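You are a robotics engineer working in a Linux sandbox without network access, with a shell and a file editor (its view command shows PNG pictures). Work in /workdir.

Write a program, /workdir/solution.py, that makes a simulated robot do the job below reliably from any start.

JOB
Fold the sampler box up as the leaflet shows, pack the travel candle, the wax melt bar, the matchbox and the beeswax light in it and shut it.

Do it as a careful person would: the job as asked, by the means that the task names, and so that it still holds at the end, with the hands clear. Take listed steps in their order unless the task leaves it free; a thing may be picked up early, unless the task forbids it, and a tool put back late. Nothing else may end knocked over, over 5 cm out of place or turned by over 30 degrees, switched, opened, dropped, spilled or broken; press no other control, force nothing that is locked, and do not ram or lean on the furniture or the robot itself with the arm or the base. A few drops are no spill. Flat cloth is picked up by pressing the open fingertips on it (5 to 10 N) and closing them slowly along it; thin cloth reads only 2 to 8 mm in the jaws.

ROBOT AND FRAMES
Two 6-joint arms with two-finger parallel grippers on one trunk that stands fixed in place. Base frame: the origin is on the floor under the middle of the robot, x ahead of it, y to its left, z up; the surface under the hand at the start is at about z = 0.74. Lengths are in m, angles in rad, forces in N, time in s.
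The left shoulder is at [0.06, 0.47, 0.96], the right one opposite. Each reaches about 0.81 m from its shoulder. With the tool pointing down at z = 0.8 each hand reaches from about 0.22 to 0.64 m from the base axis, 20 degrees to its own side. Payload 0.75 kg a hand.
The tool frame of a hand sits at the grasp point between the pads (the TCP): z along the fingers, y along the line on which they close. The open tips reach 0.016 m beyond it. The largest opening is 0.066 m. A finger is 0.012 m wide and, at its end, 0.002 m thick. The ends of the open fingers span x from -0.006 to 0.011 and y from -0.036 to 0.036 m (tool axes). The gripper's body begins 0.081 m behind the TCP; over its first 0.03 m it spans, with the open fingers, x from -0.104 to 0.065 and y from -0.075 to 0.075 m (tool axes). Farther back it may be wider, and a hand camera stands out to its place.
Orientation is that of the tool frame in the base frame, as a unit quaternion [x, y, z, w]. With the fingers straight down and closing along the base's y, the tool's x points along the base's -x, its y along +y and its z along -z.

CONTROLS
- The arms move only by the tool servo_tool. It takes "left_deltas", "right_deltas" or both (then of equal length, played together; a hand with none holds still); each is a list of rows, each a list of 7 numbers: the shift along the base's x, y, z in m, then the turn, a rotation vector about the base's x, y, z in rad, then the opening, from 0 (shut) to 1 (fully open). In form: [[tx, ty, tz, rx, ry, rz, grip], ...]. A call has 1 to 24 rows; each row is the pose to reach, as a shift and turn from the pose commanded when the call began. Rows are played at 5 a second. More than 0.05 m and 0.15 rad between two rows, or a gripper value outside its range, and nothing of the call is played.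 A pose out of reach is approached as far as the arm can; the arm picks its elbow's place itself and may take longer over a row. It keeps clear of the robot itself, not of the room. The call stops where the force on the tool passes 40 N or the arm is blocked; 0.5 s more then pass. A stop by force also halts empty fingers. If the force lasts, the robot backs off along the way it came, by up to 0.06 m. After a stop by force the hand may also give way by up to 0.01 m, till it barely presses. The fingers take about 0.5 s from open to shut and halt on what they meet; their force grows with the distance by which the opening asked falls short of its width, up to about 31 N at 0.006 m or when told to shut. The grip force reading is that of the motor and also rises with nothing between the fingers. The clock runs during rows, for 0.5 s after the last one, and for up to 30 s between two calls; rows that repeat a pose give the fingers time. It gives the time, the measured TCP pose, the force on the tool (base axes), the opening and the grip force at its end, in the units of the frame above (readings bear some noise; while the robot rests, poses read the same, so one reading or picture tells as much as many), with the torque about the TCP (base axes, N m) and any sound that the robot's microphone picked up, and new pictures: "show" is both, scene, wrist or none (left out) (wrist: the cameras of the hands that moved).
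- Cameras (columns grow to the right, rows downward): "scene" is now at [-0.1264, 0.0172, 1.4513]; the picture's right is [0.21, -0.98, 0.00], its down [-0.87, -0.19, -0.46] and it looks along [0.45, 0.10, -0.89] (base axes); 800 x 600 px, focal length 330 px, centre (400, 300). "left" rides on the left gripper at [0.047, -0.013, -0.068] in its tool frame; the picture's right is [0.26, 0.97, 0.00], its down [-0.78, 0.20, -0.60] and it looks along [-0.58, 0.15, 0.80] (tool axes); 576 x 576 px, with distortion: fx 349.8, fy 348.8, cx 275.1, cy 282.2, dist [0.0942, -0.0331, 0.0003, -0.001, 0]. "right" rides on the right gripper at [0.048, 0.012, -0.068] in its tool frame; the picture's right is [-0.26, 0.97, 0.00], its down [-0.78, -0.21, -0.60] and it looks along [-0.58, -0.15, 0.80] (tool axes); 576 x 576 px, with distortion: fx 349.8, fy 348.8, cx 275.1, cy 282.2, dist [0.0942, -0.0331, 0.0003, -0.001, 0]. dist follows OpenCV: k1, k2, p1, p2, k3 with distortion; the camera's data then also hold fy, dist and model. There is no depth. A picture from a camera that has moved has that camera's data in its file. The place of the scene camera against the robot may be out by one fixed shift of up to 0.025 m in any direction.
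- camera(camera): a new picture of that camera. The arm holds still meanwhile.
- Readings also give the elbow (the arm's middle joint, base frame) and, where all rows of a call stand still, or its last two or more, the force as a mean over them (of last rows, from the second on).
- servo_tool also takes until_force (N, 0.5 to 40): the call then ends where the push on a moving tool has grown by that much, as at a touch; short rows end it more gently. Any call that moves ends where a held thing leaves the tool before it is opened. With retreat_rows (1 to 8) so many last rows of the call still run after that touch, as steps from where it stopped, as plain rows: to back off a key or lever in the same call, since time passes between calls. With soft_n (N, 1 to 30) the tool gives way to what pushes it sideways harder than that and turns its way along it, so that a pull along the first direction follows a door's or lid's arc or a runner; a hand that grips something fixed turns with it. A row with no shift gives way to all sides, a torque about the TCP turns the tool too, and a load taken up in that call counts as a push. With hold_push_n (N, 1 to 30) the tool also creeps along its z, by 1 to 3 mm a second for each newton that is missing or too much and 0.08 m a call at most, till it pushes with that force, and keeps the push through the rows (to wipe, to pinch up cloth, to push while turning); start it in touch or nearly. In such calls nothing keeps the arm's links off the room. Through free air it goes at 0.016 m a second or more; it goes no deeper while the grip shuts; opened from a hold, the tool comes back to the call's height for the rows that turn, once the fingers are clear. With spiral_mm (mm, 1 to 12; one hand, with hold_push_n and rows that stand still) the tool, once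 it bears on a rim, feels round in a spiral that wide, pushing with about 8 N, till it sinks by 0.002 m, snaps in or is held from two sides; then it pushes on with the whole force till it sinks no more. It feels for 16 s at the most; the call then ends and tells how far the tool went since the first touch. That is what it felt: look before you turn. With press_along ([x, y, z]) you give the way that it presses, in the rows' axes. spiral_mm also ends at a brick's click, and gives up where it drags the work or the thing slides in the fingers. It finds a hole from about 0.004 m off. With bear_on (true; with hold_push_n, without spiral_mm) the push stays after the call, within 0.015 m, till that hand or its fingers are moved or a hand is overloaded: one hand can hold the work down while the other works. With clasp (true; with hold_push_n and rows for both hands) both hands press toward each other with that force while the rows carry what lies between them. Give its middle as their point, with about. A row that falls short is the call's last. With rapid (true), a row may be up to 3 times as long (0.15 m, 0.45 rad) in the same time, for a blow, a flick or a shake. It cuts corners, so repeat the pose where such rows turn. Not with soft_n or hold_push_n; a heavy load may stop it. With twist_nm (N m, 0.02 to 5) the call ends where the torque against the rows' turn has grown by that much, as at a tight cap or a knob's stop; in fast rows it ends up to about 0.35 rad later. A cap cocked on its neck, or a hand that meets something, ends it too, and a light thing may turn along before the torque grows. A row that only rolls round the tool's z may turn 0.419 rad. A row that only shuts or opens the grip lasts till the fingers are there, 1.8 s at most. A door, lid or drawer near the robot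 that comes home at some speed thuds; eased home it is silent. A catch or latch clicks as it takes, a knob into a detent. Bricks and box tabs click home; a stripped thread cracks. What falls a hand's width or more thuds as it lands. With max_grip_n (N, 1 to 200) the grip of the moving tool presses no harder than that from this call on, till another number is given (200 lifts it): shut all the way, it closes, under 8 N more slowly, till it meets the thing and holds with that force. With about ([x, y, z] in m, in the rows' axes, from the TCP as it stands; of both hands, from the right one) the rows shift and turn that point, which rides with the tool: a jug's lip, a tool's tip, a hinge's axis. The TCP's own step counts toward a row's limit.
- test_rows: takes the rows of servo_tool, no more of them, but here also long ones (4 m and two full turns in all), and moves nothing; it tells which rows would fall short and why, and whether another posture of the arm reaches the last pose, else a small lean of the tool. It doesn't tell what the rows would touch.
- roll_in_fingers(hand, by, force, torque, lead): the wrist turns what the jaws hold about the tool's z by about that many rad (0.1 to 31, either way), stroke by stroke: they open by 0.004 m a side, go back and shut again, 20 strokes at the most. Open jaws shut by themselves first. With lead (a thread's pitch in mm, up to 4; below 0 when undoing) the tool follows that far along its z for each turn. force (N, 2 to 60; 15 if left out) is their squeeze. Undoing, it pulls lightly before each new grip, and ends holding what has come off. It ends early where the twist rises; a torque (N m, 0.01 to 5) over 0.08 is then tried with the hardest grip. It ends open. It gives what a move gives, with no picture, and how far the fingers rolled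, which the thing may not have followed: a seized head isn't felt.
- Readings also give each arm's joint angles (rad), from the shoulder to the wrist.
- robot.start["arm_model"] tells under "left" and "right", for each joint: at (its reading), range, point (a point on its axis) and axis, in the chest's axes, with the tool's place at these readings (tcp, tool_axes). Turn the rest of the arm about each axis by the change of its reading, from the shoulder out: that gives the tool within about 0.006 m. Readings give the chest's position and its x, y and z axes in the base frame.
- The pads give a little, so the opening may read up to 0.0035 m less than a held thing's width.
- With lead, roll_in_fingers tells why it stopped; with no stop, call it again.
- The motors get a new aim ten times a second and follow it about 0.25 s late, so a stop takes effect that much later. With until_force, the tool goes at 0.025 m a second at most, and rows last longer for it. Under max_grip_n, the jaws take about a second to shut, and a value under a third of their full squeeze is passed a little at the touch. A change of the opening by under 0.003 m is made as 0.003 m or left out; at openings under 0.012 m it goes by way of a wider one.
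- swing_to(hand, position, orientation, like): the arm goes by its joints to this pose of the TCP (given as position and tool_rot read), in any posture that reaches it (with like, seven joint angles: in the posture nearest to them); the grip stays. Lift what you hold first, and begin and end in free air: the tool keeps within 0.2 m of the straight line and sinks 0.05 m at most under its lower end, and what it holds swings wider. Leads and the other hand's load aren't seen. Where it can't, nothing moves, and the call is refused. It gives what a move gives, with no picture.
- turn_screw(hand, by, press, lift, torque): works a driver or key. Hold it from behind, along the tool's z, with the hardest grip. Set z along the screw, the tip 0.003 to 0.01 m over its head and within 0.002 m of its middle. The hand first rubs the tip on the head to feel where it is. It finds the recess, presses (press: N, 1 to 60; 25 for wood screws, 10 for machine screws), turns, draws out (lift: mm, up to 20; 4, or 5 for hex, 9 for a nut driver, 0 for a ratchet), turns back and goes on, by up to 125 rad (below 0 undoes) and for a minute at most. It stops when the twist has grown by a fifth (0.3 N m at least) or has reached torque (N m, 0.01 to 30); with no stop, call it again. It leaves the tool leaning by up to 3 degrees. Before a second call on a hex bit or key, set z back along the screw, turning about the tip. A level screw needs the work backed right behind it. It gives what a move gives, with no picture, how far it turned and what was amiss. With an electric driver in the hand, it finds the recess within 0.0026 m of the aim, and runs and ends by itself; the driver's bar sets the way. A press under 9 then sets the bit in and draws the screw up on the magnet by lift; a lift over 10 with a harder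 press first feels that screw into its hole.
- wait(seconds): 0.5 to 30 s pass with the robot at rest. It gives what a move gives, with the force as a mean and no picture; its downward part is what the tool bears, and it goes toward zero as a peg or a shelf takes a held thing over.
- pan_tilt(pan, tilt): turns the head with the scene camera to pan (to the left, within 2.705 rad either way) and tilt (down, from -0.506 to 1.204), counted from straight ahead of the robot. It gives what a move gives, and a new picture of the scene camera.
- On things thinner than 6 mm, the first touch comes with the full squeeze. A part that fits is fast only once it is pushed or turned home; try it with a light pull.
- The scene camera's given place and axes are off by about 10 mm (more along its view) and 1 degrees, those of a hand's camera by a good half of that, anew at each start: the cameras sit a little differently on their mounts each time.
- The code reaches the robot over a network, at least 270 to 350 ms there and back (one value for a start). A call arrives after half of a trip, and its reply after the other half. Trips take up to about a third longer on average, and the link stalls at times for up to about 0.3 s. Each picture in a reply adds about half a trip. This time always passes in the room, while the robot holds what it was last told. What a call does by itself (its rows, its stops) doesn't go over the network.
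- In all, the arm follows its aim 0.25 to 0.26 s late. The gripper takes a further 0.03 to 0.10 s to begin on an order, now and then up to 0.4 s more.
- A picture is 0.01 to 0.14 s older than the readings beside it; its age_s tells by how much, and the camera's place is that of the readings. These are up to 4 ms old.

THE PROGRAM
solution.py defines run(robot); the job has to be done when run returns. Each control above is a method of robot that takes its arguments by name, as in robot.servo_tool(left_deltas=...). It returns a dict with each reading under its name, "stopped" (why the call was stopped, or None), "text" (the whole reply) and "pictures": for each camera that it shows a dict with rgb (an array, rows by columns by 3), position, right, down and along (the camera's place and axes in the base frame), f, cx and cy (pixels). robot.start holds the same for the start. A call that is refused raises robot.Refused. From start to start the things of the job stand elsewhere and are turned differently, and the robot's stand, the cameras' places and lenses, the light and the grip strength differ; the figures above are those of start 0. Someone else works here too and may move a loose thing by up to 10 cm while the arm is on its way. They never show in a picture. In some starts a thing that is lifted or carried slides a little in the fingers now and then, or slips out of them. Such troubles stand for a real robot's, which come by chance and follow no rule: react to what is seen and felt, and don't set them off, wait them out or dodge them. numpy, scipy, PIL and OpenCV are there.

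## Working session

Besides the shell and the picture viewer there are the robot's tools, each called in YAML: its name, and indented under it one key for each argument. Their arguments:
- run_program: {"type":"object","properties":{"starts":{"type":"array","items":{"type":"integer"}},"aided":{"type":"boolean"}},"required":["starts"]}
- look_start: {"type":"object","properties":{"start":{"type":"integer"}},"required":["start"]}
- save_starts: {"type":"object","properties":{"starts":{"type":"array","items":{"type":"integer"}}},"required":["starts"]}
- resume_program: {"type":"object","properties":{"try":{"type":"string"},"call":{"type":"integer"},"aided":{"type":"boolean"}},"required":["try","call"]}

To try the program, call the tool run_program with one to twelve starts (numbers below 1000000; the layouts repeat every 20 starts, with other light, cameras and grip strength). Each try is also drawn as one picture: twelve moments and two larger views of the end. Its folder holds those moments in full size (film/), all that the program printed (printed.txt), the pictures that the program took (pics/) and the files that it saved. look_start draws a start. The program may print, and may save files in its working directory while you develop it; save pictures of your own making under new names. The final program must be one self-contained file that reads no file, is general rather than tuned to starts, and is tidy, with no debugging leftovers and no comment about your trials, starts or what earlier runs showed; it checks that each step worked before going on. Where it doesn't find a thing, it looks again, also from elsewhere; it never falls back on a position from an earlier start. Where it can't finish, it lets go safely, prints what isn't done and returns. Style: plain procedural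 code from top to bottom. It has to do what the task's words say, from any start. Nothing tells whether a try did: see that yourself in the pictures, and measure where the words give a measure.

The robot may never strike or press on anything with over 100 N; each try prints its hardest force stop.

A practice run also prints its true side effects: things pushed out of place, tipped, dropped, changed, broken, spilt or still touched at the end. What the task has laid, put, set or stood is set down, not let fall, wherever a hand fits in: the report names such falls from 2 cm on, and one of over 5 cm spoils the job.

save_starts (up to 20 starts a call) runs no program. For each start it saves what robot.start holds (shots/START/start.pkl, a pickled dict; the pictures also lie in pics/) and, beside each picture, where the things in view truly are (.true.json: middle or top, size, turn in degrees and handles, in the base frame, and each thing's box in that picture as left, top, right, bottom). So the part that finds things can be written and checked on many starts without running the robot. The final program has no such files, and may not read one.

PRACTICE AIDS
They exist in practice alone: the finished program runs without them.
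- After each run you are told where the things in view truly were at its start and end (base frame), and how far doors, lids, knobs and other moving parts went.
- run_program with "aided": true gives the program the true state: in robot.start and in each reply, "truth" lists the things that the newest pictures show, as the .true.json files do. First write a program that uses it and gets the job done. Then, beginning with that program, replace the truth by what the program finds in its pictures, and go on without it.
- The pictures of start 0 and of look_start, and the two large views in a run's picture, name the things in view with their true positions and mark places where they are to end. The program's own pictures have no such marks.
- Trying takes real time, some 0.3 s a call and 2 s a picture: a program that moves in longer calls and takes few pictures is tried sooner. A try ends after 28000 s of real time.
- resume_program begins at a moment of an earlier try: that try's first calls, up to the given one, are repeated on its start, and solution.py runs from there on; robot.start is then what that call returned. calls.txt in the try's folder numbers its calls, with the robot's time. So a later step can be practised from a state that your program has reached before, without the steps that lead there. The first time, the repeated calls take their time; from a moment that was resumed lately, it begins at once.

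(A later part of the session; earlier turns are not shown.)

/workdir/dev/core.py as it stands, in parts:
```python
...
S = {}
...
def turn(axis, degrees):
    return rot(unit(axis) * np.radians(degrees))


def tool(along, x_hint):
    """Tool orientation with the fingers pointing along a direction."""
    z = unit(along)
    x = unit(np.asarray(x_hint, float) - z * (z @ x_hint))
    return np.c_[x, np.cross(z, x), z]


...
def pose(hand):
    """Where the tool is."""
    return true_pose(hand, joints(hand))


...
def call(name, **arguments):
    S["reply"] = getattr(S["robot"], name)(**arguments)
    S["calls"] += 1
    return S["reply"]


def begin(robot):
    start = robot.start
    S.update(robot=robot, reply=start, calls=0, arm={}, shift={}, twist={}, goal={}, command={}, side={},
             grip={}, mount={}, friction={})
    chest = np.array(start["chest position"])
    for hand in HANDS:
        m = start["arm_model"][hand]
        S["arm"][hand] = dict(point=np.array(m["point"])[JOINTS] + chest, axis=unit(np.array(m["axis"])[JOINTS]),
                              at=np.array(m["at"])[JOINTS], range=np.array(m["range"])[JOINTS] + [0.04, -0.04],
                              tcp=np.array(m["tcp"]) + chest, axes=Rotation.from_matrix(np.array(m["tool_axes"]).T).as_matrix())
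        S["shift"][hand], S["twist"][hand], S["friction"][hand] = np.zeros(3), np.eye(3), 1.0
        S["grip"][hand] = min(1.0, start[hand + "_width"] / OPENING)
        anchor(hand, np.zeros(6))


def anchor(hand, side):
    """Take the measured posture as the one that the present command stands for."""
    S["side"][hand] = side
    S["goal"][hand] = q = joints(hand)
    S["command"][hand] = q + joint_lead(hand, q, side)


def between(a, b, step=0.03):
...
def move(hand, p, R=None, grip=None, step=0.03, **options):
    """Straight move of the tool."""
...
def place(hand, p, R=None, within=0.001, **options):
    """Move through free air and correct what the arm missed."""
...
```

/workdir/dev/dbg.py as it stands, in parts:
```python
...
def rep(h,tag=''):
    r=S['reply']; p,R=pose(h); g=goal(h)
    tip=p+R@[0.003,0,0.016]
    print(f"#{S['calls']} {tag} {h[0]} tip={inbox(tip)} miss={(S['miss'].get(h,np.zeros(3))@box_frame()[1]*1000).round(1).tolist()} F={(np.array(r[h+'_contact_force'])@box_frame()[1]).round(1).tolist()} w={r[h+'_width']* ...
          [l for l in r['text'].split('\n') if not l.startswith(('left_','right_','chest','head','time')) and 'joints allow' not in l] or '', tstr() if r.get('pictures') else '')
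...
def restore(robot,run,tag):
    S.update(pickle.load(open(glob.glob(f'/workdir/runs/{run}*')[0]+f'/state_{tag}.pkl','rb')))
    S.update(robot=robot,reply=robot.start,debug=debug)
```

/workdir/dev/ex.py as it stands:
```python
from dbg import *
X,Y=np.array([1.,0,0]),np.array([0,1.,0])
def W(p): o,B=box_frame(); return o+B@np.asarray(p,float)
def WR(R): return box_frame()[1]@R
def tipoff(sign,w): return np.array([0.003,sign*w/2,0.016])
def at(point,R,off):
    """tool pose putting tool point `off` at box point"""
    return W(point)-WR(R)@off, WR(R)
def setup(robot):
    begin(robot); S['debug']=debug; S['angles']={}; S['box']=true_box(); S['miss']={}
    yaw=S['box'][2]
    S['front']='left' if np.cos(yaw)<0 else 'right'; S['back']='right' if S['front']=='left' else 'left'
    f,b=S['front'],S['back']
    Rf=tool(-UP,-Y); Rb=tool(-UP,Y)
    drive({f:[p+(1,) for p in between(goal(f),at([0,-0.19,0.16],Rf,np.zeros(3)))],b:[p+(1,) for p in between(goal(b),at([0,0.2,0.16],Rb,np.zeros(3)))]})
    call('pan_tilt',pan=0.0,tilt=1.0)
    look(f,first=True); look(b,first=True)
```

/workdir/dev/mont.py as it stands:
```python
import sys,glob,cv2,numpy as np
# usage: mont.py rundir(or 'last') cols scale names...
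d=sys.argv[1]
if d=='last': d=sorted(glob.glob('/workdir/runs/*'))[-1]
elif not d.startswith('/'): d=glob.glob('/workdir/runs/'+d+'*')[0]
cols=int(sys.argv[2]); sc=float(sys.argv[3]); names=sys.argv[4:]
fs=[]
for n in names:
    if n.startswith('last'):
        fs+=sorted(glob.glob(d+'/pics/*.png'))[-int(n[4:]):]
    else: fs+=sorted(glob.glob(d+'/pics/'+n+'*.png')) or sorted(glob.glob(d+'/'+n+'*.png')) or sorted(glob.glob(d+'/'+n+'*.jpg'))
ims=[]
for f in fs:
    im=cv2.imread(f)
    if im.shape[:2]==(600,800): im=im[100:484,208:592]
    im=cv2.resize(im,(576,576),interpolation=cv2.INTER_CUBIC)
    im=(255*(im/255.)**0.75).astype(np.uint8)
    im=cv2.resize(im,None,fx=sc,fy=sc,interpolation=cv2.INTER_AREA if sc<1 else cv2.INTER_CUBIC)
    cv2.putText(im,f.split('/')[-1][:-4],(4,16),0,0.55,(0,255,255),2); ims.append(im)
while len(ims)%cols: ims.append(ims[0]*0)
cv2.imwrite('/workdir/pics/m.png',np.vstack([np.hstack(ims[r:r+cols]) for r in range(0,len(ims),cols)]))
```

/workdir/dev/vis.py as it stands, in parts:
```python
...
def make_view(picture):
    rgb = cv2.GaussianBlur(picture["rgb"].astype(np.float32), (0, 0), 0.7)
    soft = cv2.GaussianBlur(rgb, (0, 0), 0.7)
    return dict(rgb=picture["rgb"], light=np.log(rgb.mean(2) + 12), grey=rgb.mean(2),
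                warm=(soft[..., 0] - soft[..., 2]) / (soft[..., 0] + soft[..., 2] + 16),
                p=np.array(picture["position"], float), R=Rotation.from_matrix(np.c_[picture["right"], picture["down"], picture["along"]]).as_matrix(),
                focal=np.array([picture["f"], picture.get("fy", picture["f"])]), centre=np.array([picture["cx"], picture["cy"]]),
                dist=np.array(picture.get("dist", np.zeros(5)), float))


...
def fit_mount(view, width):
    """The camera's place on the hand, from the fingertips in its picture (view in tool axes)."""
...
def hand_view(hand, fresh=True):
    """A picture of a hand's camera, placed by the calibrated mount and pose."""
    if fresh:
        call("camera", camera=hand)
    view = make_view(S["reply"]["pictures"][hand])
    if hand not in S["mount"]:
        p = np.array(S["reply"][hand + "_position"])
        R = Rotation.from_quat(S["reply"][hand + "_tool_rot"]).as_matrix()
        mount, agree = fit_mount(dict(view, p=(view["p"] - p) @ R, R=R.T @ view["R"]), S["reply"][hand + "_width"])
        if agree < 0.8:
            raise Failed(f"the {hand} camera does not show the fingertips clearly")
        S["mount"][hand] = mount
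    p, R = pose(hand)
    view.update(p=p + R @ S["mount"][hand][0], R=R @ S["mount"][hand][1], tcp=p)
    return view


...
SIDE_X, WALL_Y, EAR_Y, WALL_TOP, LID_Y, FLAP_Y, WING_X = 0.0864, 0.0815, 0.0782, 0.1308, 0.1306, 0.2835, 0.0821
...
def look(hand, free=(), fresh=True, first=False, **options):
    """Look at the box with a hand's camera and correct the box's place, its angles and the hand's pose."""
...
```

View /workdir/pics/m.png

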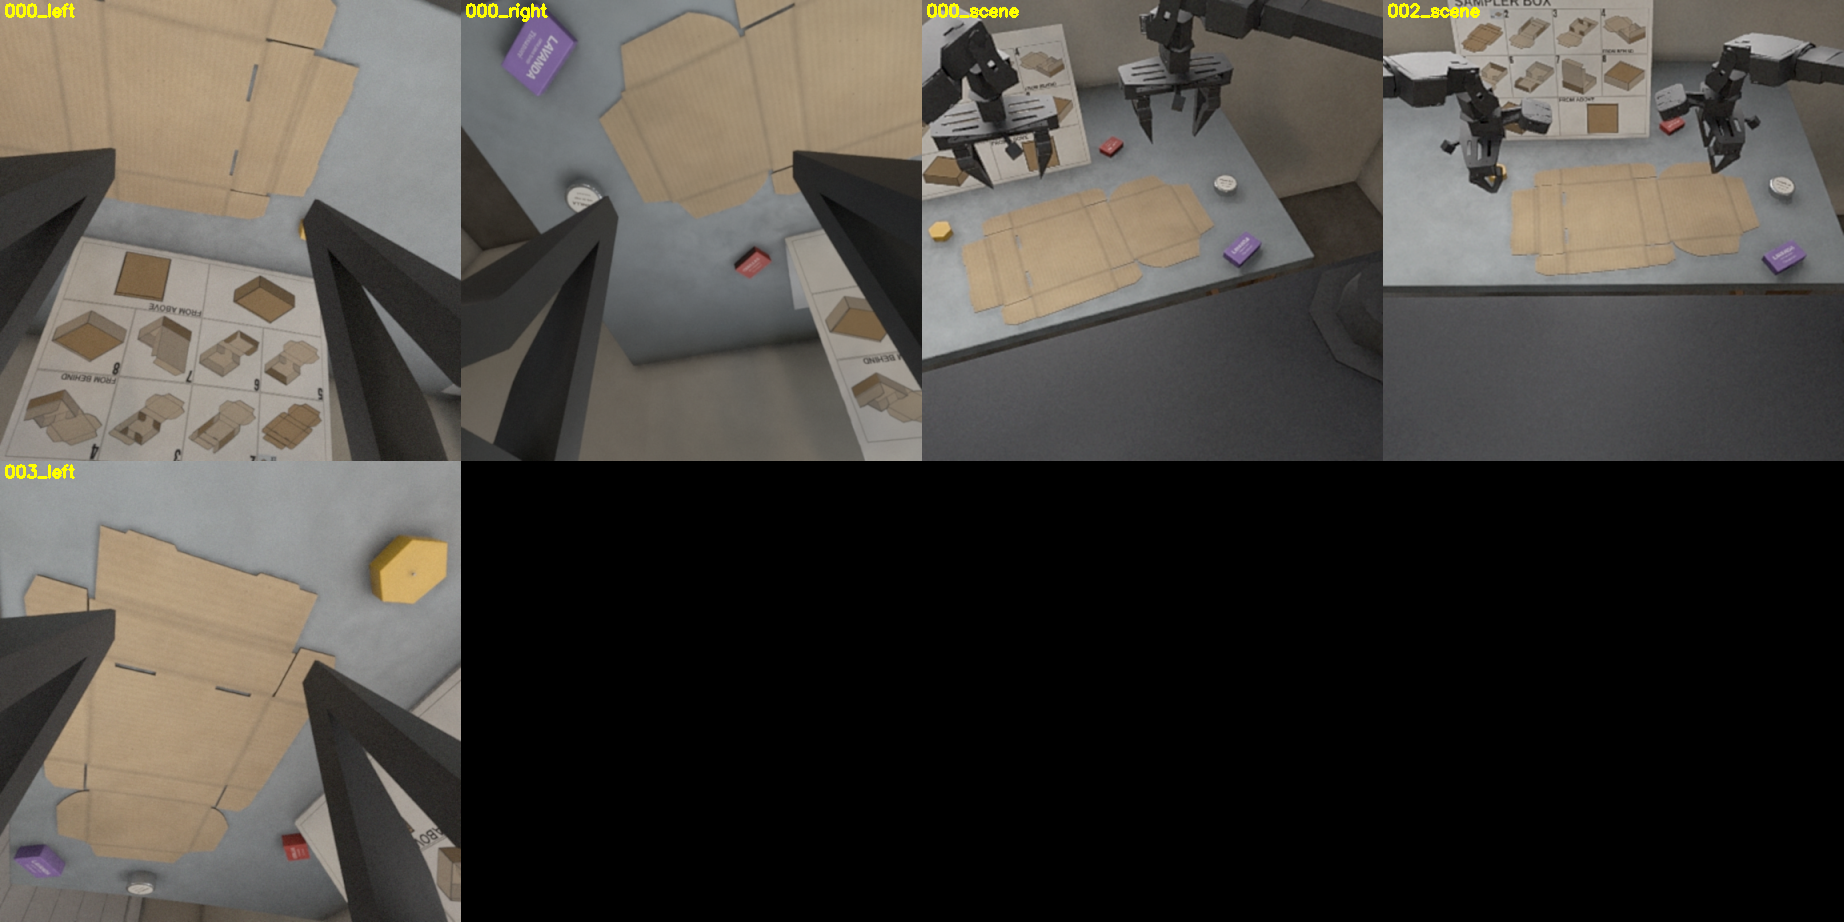

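```bash
cd /workdir; python3 - <<'EOF'
import re
s=open('dev/core.py').read()
s=s.replace('''    S["reply"] = getattr(S["robot"], name)(**arguments)
''','''    S["reply"] = {**S["reply"], **getattr(S["robot"], name)(**arguments)}
''')
s=s.replace('grip={}, mount={}, friction={})','grip={}, mount={}, given={}, friction={})')
s=s.replace('''        anchor(hand, np.zeros(6))


def anchor''','''        anchor(hand, np.zeros(6))
        picture, (p, R) = start["pictures"][hand], pose(hand)
        S["given"][hand] = ((picture["position"] - p) @ R, R.T @ camera_axes(picture))


def camera_axes(picture):
    return Rotation.from_matrix(np.c_[picture["right"], picture["down"], picture["along"]]).as_matrix()


def anchor''')
open('dev/core.py','w').write(s)
s=open('dev/vis.py').read()
s=s.replace('''R=Rotation.from_matrix(np.c_[picture["right"], picture["down"], picture["along"]]).as_matrix(),''','R=camera_axes(picture),')
s=s.replace('''    if hand not in S["mount"]:
        p = np.array(S["reply"][hand + "_position"])
        R = Rotation.from_quat(S["reply"][hand + "_tool_rot"]).as_matrix()
        mount, agree = fit_mount(dict(view, p=(view["p"] - p) @ R, R=R.T @ view["R"]), S["reply"][hand + "_width"])''','''    given_p, given_R = S["given"][hand]
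    if hand not in S["mount"]:
        mount, agree = fit_mount(dict(view, p=given_p, R=given_R), S["reply"][hand + "_width"])''')
s=s.replace('''    p, R = pose(hand)
    view.update''','''    R = view["R"] @ given_R.T
    p, R = view["p"] - R @ given_p + S["shift"][hand], S["twist"][hand] @ R
    view.update''')
open('dev/vis.py','w').write(s)
EOF
cat > dev/last.sh <<'EOF'
d=$(ls -d /workdir/runs/* | tail -1); echo $d; cat $d/printed.txt
EOF
```

```text
(no output)
```

run_program:
  starts: [2]
  aided: true

```text
start 2: the program ran to its end; ended at 49 s after 36 calls; force stops 0; side effects: sampler is still touched; picture: runs/006_start2/film.png
truly, at the start (base frame, m): sampler box middle [0.409, 0.002, 0.741], turned -174.0 degrees; travel candle middle [0.472, -0.392, 0.75], turned -117.0 degrees; sampler box inside top [0.409, 0.0, 0.743], turned -174.0 degrees; wax melt bar middle [0.298, -0.356, 0.749], turned -61.0 degrees; matchbox middle [0.671, -0.171, 0.748], turned 128.0 degrees; beeswax light middle [0.515, 0.232, 0.749], turned 166.0 degrees; sampler box right side middle [0.299, -0.009, 0.741], turned to 0.0 degrees (shut 90.0, open 0.0); sampler box front wall middle [0.398, 0.108, 0.741], turned to -0.0 degrees (shut 90.0, open 0.0); sampler box right front ear middle [0.288, 0.098, 0.741], turned to -0.0 degrees (shut 90.0, open 0.0); sampler box right lid wing middle [0.33, -0.218, 0.741], turned to 0.0 degrees (shut 90.0, open 0.0); sampler box wall top middle [0.396, 0.135, 0.741], turned to -0.0 degrees (shut 90.0, open 0.0); sampler box lid middle [0.43, -0.204, 0.741], turned to 0.0 degrees (shut 90.0, open 0.0); sampler box inner wall middle [0.393, 0.163, 0.741], turned to 0.0 degrees (shut 90.0, open 0.0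); sampler box right back ear middle [0.31, -0.114, 0.741], turned to 0.0 degrees (shut 90.0, open 0.0); sampler box back wall middle [0.42, -0.104, 0.741], turned to -0.0 degrees (shut 90.0, open 0.0); sampler box lid flap middle [0.44, -0.3, 0.741], turned to 0.0 degrees (shut 90.0, open 0.0)
truly, at the end (base frame, m): sampler box middle [0.418, 0.015, 0.741], turned -175.0 degrees; travel candle middle [0.472, -0.392, 0.75], turned -117.0 degrees; sampler box inside top [0.418, 0.013, 0.743], turned -175.0 degrees; wax melt bar middle [0.298, -0.356, 0.749], turned -61.0 degrees; matchbox middle [0.671, -0.171, 0.748], turned 128.0 degrees; beeswax light middle [0.515, 0.232, 0.749], turned 166.0 degrees; sampler box back wall middle [0.427, -0.091, 0.742], turned to 0.2 degrees (shut 90.0, open 0.0); sampler box right side middle [0.307, 0.005, 0.742], turned to 0.1 degrees (shut 90.0, open 0.0); sampler box right front ear middle [0.298, 0.112, 0.742], turned to -0.0 degrees (shut 90.0, open 0.0); sampler box left back ear middle [0.538, -0.081, 0.742], turned to 0.1 degrees (shut 90.0, open 0.0); sampler box right back ear middle [0.317, -0.101, 0.742], turned to 0.1 degrees (shut 90.0, open 0.0); sampler box left side middle [0.529, 0.024, 0.742], turned to 0.1 degrees (shut 90.0, open 0.0); sampler box front wall middle [0.408, 0.12, 0.742], turned to 0.4 degrees (shut 90.0, open 0.0); sampler box wall top middle [0.406, 0.148, 0.742], turned to -0.0 degrees (shut 90.0, open 0.0); sampler box lid middle [0.436, -0.192, 0.742], turned to -0.2 degrees (shut 90.0, open 0.0); sampler box inner wall middle [0.404, 0.176, 0.742], turned to -0.0 degrees (shut 90.0, open 0.0)
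truly, parts that move: sampler box right side turns from 90 (shut) to 0 (open) degrees: 0 at the start, 0 to 0.1 on the way, 0.1 at the end; sampler box front wall turns from 90 (shut) to 0 (open) degrees: -0 at the start, -0 to 0.4 on the way, 0.4 at the end; sampler box right front ear turns from 90 (shut) to 0 (open) degrees: -0 at the start, -0 to -0 on the way, -0 at the end; sampler box right lid wing turns from 90 (shut) to 0 (open) degrees: 0 at the start, 0 to 0 on the way, 0 at the end; sampler box wall top turns from 90 (shut) to 0 (open) degrees: -0 at the start, -0 to -0 on the way, -0 at the end; sampler box lid turns from 90 (shut) to 0 (open) degrees: 0 at the start, -0.2 to 0 on the way, -0.2 at the end; sampler box inner wall turns from 90 (shut) to 0 (open) degrees: 0 at the start, 0 to 0 on the way, -0 at the end; sampler box right back ear turns from 90 (shut) to 0 (open) degrees: 0 at the start, 0 to 0.1 on the way, 0.1 at the end
, -0.5, 0.7] F=[1.2, 2.9, 3.1] w=66.0  
#9 look r share=0.95 rot=[-0.1, 0.4, 0.0] d=[1.8, -1.0, 0.3]  TRUE  box=[0.409, 0.002, 0.741],-174.0,0
#13  r tip=[0.0, 50.0, 6.5] miss=[-0.0, 0.0, 0.5] F=[-4.0, -3.4, -2.4] w=66.0  
#14 0.003 r tip=[-1.7, 51.3, 6.3] miss=[-1.7, 1.3, 3.3] F=[0.7, 4.4, 10.3] w=66.0  
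#15 0.0 r tip=[-2.3, 50.5, 5.9] miss=[-2.2, 0.7, 5.9] F=[4.0, 6.5, 14.7] w=66.0  
#16 -0.003 r tip=[-2.4, 49.6, 6.3] miss=[-2.4, -0.2, 9.2] F=[5.2, 8.1, 18.4] w=66.0  
#17 -0.006 r tip=[-5.1, 46.5, 6.4] miss=[-4.9, -3.3, 12.3] F=[6.8, 8.1, 17.7] w=66.0  
#18 -0.012 r tip=[-7.0, 44.2, 6.4] miss=[-6.7, -5.4, 18.3] F=[8.6, 8.5, 22.1] w=66.0  
[[ 0.         -0.96592583 -0.25881905]
 [-1.          0.          0.        ]
 [ 0.          0.25881905 -0.96592583]] -1.0
#19  l tip=[112.7, -40.3, 49.1] miss=[-0.5, -0.3, 0.6] F=[3.0, -7.8, 0.7] w=66.0  
#20 look l share=1.00 rot=[-0.6, 0.3, 0.4] d=[-11.5, -13.2, -0.5]  TRUE  box=[0.417, 0.013, 0.741],-175.0,0
#22  l tip=[110.7, -40.3, 13.0] miss=[-0.4, -0.3, -0.5] F=[1.2, -6.2, 1.0] w=66.0  
#23 look l share=0.98 rot=[-0.1, 0.0, -0.0] d=[-0.2, -0.4, -0.2]  TRUE  box=[0.417, 0.013, 0.741],-175.0,0
== saved a at call 23 t=31.7
#24 0.002 l tip=[111.8, -38.8, 10.9] miss=[0.6, 1.2, 0.4] F=[1.8, -7.0, 2.5] w=66.0  
#25 0 l tip=[112.3, -38.0, 9.5] miss=[1.1, 1.9, 1.0] F=[1.8, -6.1, 2.0] w=66.0  
#26 -0.002 l tip=[112.2, -37.5, 9.8] miss=[1.1, 2.4, 3.3] F=[1.6, -5.1, 5.4] w=66.0  
#27 0.139 l tip=[112.1, -36.9, 9.7] miss=[5.0, 3.0, 3.2] F=[5.5, -8.0, 7.5] w=66.0  
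#28 0.136 l tip=[110.5, -35.8, 9.7] miss=[6.3, 4.0, 3.2] F=[5.0, -8.7, 3.5] w=66.0  
#29 0.134 l tip=[108.2, -34.9, 9.6] miss=[6.1, 4.9, 3.1] F=[6.5, -9.9, 6.8] w=66.0  
#30 0.132 l tip=[107.3, -34.6, 9.5] miss=[7.1, 5.2, 3.0] F=[5.8, -7.2, 3.9] w=66.0  
#31 look l share=0.99 rot=[-0.0, 0.0, 0.0] d=[-0.6, -0.8, -0.0]  TRUE  box=[0.418, 0.014, 0.741],-175.0,0
#32 3 l tip=[102.8, -39.8, 11.6] miss=[2.7, 0.1, 0.7] F=[-3.0, 5.8, -3.7] w=66.0  TRUE  box=[0.418, 0.014, 0.741],-175.0,0
#33 7 l tip=[102.6, -40.3, 14.8] miss=[2.7, -0.3, 0.7] F=[-1.5, 6.3, -3.2] w=66.0  TRUE  box=[0.418, 0.014, 0.741],-175.0,0
#34 12 l tip=[100.7, -37.6, 19.7] miss=[1.5, 2.4, 1.7] F=[0.6, -0.8, -3.8] w=66.0  TRUE  box=[0.418, 0.014, 0.741],-175.0,0
#35 20 l tip=[98.5, -37.4, 26.8] miss=[1.0, 2.6, 2.7] F=[-0.3, -0.8, -3.7] w=66.0  TRUE  box=[0.418, 0.014, 0.741],-175.0,0
#36 30 l tip=[95.1, -38.0, 34.1] miss=[1.0, 1.9, 2.8] F=[0.4, -0.4, -3.6] w=66.0  TRUE  box=[0.418, 0.015, 0.741],-175.0,0
```

```bash
cd /workdir; sh dev/last.sh;  python3 dev/mont.py last 4 0.6 last8
```

```text
/workdir/runs/006_start2
#3 look l share=1.00 rot=[-0.4, -0.9, 1.4] d=[-0.7, -1.7, 0.1]  TRUE  box=[0.409, 0.002, 0.741],-174.0,0
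#4 look r share=1.00 rot=[0.7, 0.6, -1.4] d=[-0.8, -1.3, 1.1]  TRUE  box=[0.409, 0.002, 0.741],-174.0,0
#8  r tip=[-0.9, 49.5, 30.7] miss=[-0.8, -0.5, 0.7] F=[1.2, 2.9, 3.1] w=66.0  
#9 look r share=0.95 rot=[-0.1, 0.4, 0.0] d=[1.8, -1.0, 0.3]  TRUE  box=[0.409, 0.002, 0.741],-174.0,0
#13  r tip=[0.0, 50.0, 6.5] miss=[-0.0, 0.0, 0.5] F=[-4.0, -3.4, -2.4] w=66.0  
#14 0.003 r tip=[-1.7, 51.3, 6.3] miss=[-1.7, 1.3, 3.3] F=[0.7, 4.4, 10.3] w=66.0  
#15 0.0 r tip=[-2.3, 50.5, 5.9] miss=[-2.2, 0.7, 5.9] F=[4.0, 6.5, 14.7] w=66.0  
#16 -0.003 r tip=[-2.4, 49.6, 6.3] miss=[-2.4, -0.2, 9.2] F=[5.2, 8.1, 18.4] w=66.0  
#17 -0.006 r tip=[-5.1, 46.5, 6.4] miss=[-4.9, -3.3, 12.3] F=[6.8, 8.1, 17.7] w=66.0  
#18 -0.012 r tip=[-7.0, 44.2, 6.4] miss=[-6.7, -5.4, 18.3] F=[8.6, 8.5, 22.1] w=66.0  
[[ 0.         -0.96592583 -0.25881905]
 [-1.          0.          0.        ]
 [ 0.          0.25881905 -0.96592583]] -1.0
#19  l tip=[112.7, -40.3, 49.1] miss=[-0.5, -0.3, 0.6] F=[3.0, -7.8, 0.7] w=66.0  
#20 look l share=1.00 rot=[-0.6, 0.3, 0.4] d=[-11.5, -13.2, -0.5]  TRUE  box=[0.417, 0.013, 0.741],-175.0,0
#22  l tip=[110.7, -40.3, 13.0] miss=[-0.4, -0.3, -0.5] F=[1.2, -6.2, 1.0] w=66.0  
#23 look l share=0.98 rot=[-0.1, 0.0, -0.0] d=[-0.2, -0.4, -0.2]  TRUE  box=[0.417, 0.013, 0.741],-175.0,0
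== saved a at call 23 t=31.7
#24 0.002 l tip=[111.8, -38.8, 10.9] miss=[0.6, 1.2, 0.4] F=[1.8, -7.0, 2.5] w=66.0  
#25 0 l tip=[112.3, -38.0, 9.5] miss=[1.1, 1.9, 1.0] F=[1.8, -6.1, 2.0] w=66.0  
#26 -0.002 l tip=[112.2, -37.5, 9.8] miss=[1.1, 2.4, 3.3] F=[1.6, -5.1, 5.4] w=66.0  
#27 0.139 l tip=[112.1, -36.9, 9.7] miss=[5.0, 3.0, 3.2] F=[5.5, -8.0, 7.5] w=66.0  
#28 0.136 l tip=[110.5, -35.8, 9.7] miss=[6.3, 4.0, 3.2] F=[5.0, -8.7, 3.5] w=66.0  
#29 0.134 l tip=[108.2, -34.9, 9.6] miss=[6.1, 4.9, 3.1] F=[6.5, -9.9, 6.8] w=66.0  
#30 0.132 l tip=[107.3, -34.6, 9.5] miss=[7.1, 5.2, 3.0] F=[5.8, -7.2, 3.9] w=66.0  
#31 look l share=0.99 rot=[-0.0, 0.0, 0.0] d=[-0.6, -0.8, -0.0]  TRUE  box=[0.418, 0.014, 0.741],-175.0,0
#32 3 l tip=[102.8, -39.8, 11.6] miss=[2.7, 0.1, 0.7] F=[-3.0, 5.8, -3.7] w=66.0  TRUE  box=[0.418, 0.014, 0.741],-175.0,0
#33 7 l tip=[102.6, -40.3, 14.8] miss=[2.7, -0.3, 0.7] F=[-1.5, 6.3, -3.2] w=66.0  TRUE  box=[0.418, 0.014, 0.741],-175.0,0
#34 12 l tip=[100.7, -37.6, 19.7] miss=[1.5, 2.4, 1.7] F=[0.6, -0.8, -3.8] w=66.0  TRUE  box=[0.418, 0.014, 0.741],-175.0,0
#35 20 l tip=[98.5, -37.4, 26.8] miss=[1.0, 2.6, 2.7] F=[-0.3, -0.8, -3.7] w=66.0  TRUE  box=[0.418, 0.014, 0.741],-175.0,0
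#36 30 l tip=[95.1, -38.0, 34.1] miss=[1.0, 1.9, 2.8] F=[0.4, -0.4, -3.6] w=66.0  TRUE  box=[0.418, 0.015, 0.741],-175.0,0
```

View /workdir/pics/m.png

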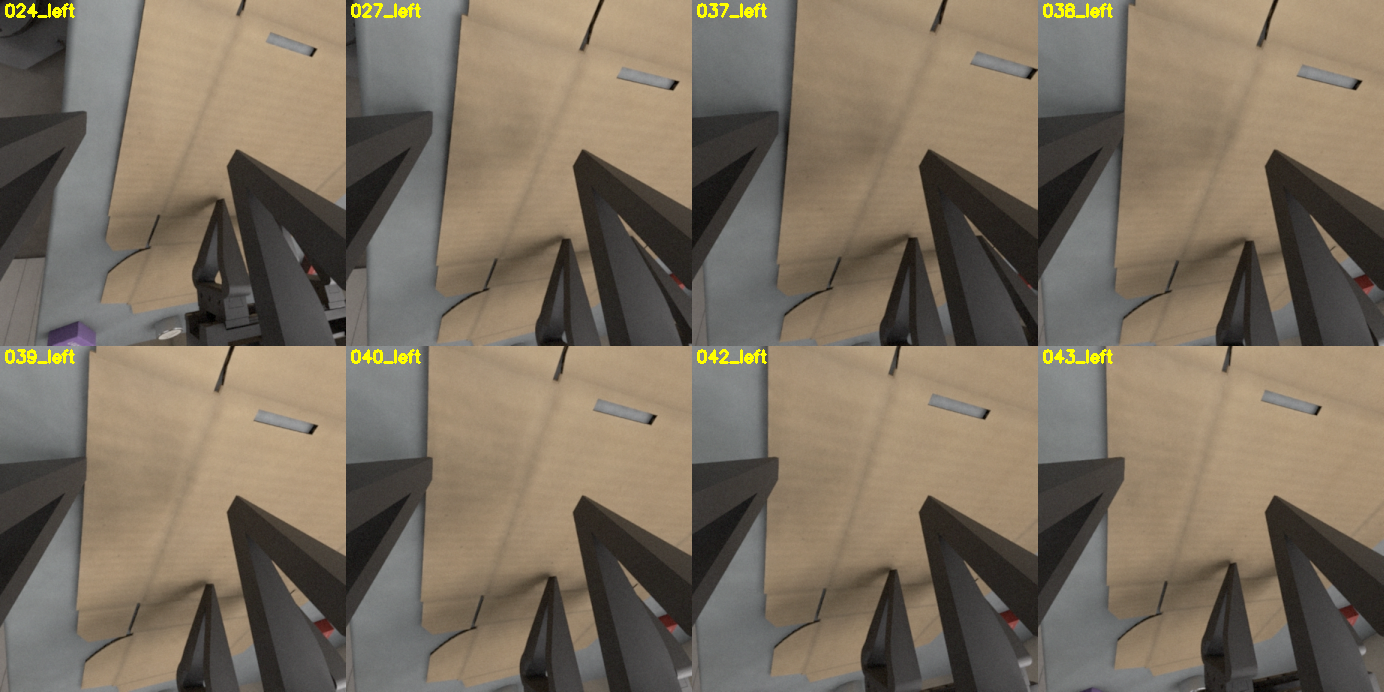

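```bash
cd /workdir; python3 - <<'EOF'
s=open('dev/dbg.py').read()
s=s.replace("tip=p+R@[0.003,0,0.016]","tip=p+R@S.get('off',{}).get(h,[0.003,0,0.016])")
open('dev/dbg.py','w').write(s)
EOF
cat > solution.py <<'EOF'
import sys; sys.path.insert(0,'/workdir/dev')
from ex import *
def run(robot):
    restore(robot,'006','a')
    f,b=S['front'],S['back']
    R=tool(turn(Y,15)@-UP,-Y); sg=np.sign(R[0,1]); off=tipoff(sg,OPENING); S['off']={f:off}
    place(f,*at([0.140,-0.04,0.004],R,off)); rep(f)
    for z in [0.001]:
        move(f,*at([0.140,-0.04,z],R,off),touch=True); rep(f,z)
    for x in [0.137,0.134,0.132]:
        move(f,*at([x,-0.04,0.001],R,off),touch=True); rep(f,x)
    look(f)
    for a in [3,7,12,20,30,45,60]:
        r=0.132-SIDE_X
        move(f,*at([SIDE_X+r*np.cos(np.radians(a)),-0.04,0.001+r*np.sin(np.radians(a))],R,off),touch=True,show='wrist'); rep(f,a)
EOF
```

```text
(no output)
```

resume_program:
  try: "006_start2"
  call: 23
  aided: true

```text
start 2: the program ran to its end; ended at 50 s after 13 calls; force stops 0; side effects: sampler is still touched; picture: runs/007_start2/film.png
truly, at the start (base frame, m): sampler box middle [0.409, 0.002, 0.741], turned -174.0 degrees; travel candle middle [0.472, -0.392, 0.75], turned -117.0 degrees; sampler box inside top [0.409, 0.0, 0.743], turned -174.0 degrees; wax melt bar middle [0.298, -0.356, 0.749], turned -61.0 degrees; matchbox middle [0.671, -0.171, 0.748], turned 128.0 degrees; beeswax light middle [0.515, 0.232, 0.749], turned 166.0 degrees; sampler box right side middle [0.299, -0.009, 0.741], turned to 0.0 degrees (shut 90.0, open 0.0); sampler box front wall middle [0.398, 0.108, 0.741], turned to -0.0 degrees (shut 90.0, open 0.0); sampler box right front ear middle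 [0.288, 0.098, 0.741], turned to -0.0 degrees (shut 90.0, open 0.0); sampler box right lid wing middle [0.33, -0.218, 0.741], turned to 0.0 degrees (shut 90.0, open 0.0); sampler box wall top middle [0.396, 0.135, 0.741], turned to -0.0 degrees (shut 90.0, open 0.0); sampler box lid middle [0.43, -0.204, 0.741], turned to 0.0 degrees (shut 90.0, open 0.0); sampler box inner wall middle [0.393, 0.163, 0.741], turned to 0.0 degrees (shut 90.0, open 0.0); sampler box right back ear middle [0.31, -0.114, 0.741], turned to 0.0 degrees (shut 90.0, open 0.0); sampler box back wall middle [0.42, -0.104, 0.741], turned to -0.0 degrees (shut 90.0, open 0.0); sampler box lid flap middle [0.44, -0.3, 0.741], turned to 0.0 degrees (shut 90.0, open 0.0)
truly, at the end (base frame, m): sampler box middle [0.418, 0.015, 0.741], turned -175.0 degrees; travel candle middle [0.472, -0.392, 0.75], turned -117.0 degrees; sampler box inside top [0.418, 0.013, 0.743], turned -175.0 degrees; wax melt bar middle [0.298, -0.356, 0.749], turned -61.0 degrees; matchbox middle [0.671, -0.171, 0.748], turned 128.0 degrees; beeswax light middle [0.515, 0.232, 0.749], turned 166.0 degrees; sampler box back wall middle [0.427, -0.091, 0.742], turned to 0.2 degrees (shut 90.0, open 0.0); sampler box right side middle [0.307, 0.005, 0.742], turned to 0.3 degrees (shut 90.0, open 0.0); sampler box right front ear middle [0.298, 0.112, 0.742], turned to -0.0 degrees (shut 90.0, open 0.0); sampler box left back ear middle [0.538, -0.081, 0.742], turned to 0.1 degrees (shut 90.0, open 0.0); sampler box right back ear middle [0.317, -0.1, 0.742], turned to 0.1 degrees (shut 90.0, open 0.0); sampler box left side middle [0.529, 0.024, 0.742], turned to 0.1 degrees (shut 90.0, open 0.0); sampler box front wall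 middle [0.409, 0.121, 0.742], turned to 0.4 degrees (shut 90.0, open 0.0); sampler box wall top middle [0.407, 0.148, 0.742], turned to -0.0 degrees (shut 90.0, open 0.0); sampler box lid middle [0.436, -0.192, 0.742], turned to -0.2 degrees (shut 90.0, open 0.0); sampler box inner wall middle [0.404, 0.176, 0.742], turned to -0.0 degrees (shut 90.0, open 0.0)
truly, parts that move: sampler box right side turns from 90 (shut) to 0 (open) degrees: 0 at the start, 0 to 0.3 on the way, 0.3 at the end; sampler box front wall turns from 90 (shut) to 0 (open) degrees: -0 at the start, -0 to 0.4 on the way, 0.4 at the end; sampler box right front ear turns from 90 (shut) to 0 (open) degrees: -0 at the start, -0 to -0 on the way, -0 at the end; sampler box right lid wing turns from 90 (shut) to 0 (open) degrees: 0 at the start, 0 to 0 on the way, 0 at the end; sampler box wall top turns from 90 (shut) to 0 (open) degrees: -0 at the start, -0 to -0 on the way, -0 at the end; sampler box lid turns from 90 (shut) to 0 (open) degrees: 0 at the start, -0.2 to 0 on the way, -0.2 at the end; sampler box inner wall turns from 90 (shut) to 0 (open) degrees: 0 at the start, 0 to 0 on the way, -0 at the end; sampler box right back ear turns from 90 (shut) to 0 (open) degrees: 0 at the start, 0 to 0.1 on the way, 0.1 at the end
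#24  l tip=[140.1, -39.3, 4.3] miss=[0.1, 0.5, 0.2] F=[1.9, -7.1, 2.3] w=66.0  
#25 0.001 l tip=[139.5, -40.0, 2.0] miss=[-0.5, -0.3, 1.0] F=[-1.1, 2.6, 1.7] w=66.0  
#26 0.137 l tip=[136.0, -38.5, 2.1] miss=[-0.9, 1.4, 1.2] F=[1.9, -6.3, 0.8] w=66.0  
#27 0.134 l tip=[134.3, -38.6, 1.7] miss=[0.4, 1.5, 0.8] F=[3.0, -6.1, 1.7] w=66.0  
#28 0.132 l tip=[134.0, -37.7, 1.4] miss=[2.1, 2.4, 0.5] F=[3.9, -8.3, 1.3] w=66.0  
#29 look l share=0.99 rot=[0.0, 0.0, 0.0] d=[-0.7, -0.6, -0.1]  TRUE  box=[0.417, 0.014, 0.741],-175.0,0
#30 3 l tip=[134.5, -39.9, 2.5] miss=[2.6, 0.4, -0.9] F=[-0.2, 5.2, -3.3] w=66.0  TRUE  box=[0.418, 0.014, 0.741],-175.0,0
#31 7 l tip=[132.9, -39.0, 8.6] miss=[1.2, 0.8, 2.0] F=[-3.3, 7.5, -2.8] w=66.0  TRUE  box=[0.418, 0.014, 0.741],-175.0,0
#32 12 l tip=[131.9, -37.5, 13.5] miss=[1.0, 2.3, 3.2] F=[-1.1, 3.6, -2.6] w=66.0  TRUE  box=[0.418, 0.014, 0.741],-175.0,0
#33 20 l tip=[129.9, -36.5, 19.8] miss=[0.8, 3.1, 3.4] F=[-0.9, 2.2, -3.4] w=66.0  TRUE  box=[0.418, 0.014, 0.741],-175.0,0
#34 30 l tip=[127.3, -38.4, 24.7] miss=[1.5, 1.4, 1.1] F=[0.3, -1.4, -3.4] w=66.0  TRUE  box=[0.418, 0.015, 0.741],-175.0,0
#35 45 l tip=[120.1, -38.7, 35.4] miss=[1.5, 1.1, 2.2] F=[0.3, -0.6, -3.7] w=66.0  TRUE  box=[0.418, 0.015, 0.741],-175.0,0
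#36 60 l tip=[110.4, -39.0, 42.7] miss=[1.3, 0.8, 2.3] F=[1.1, -1.2, -4.3] w=66.0  TRUE  box=[0.418, 0.015, 0.741],-175.0,0
```

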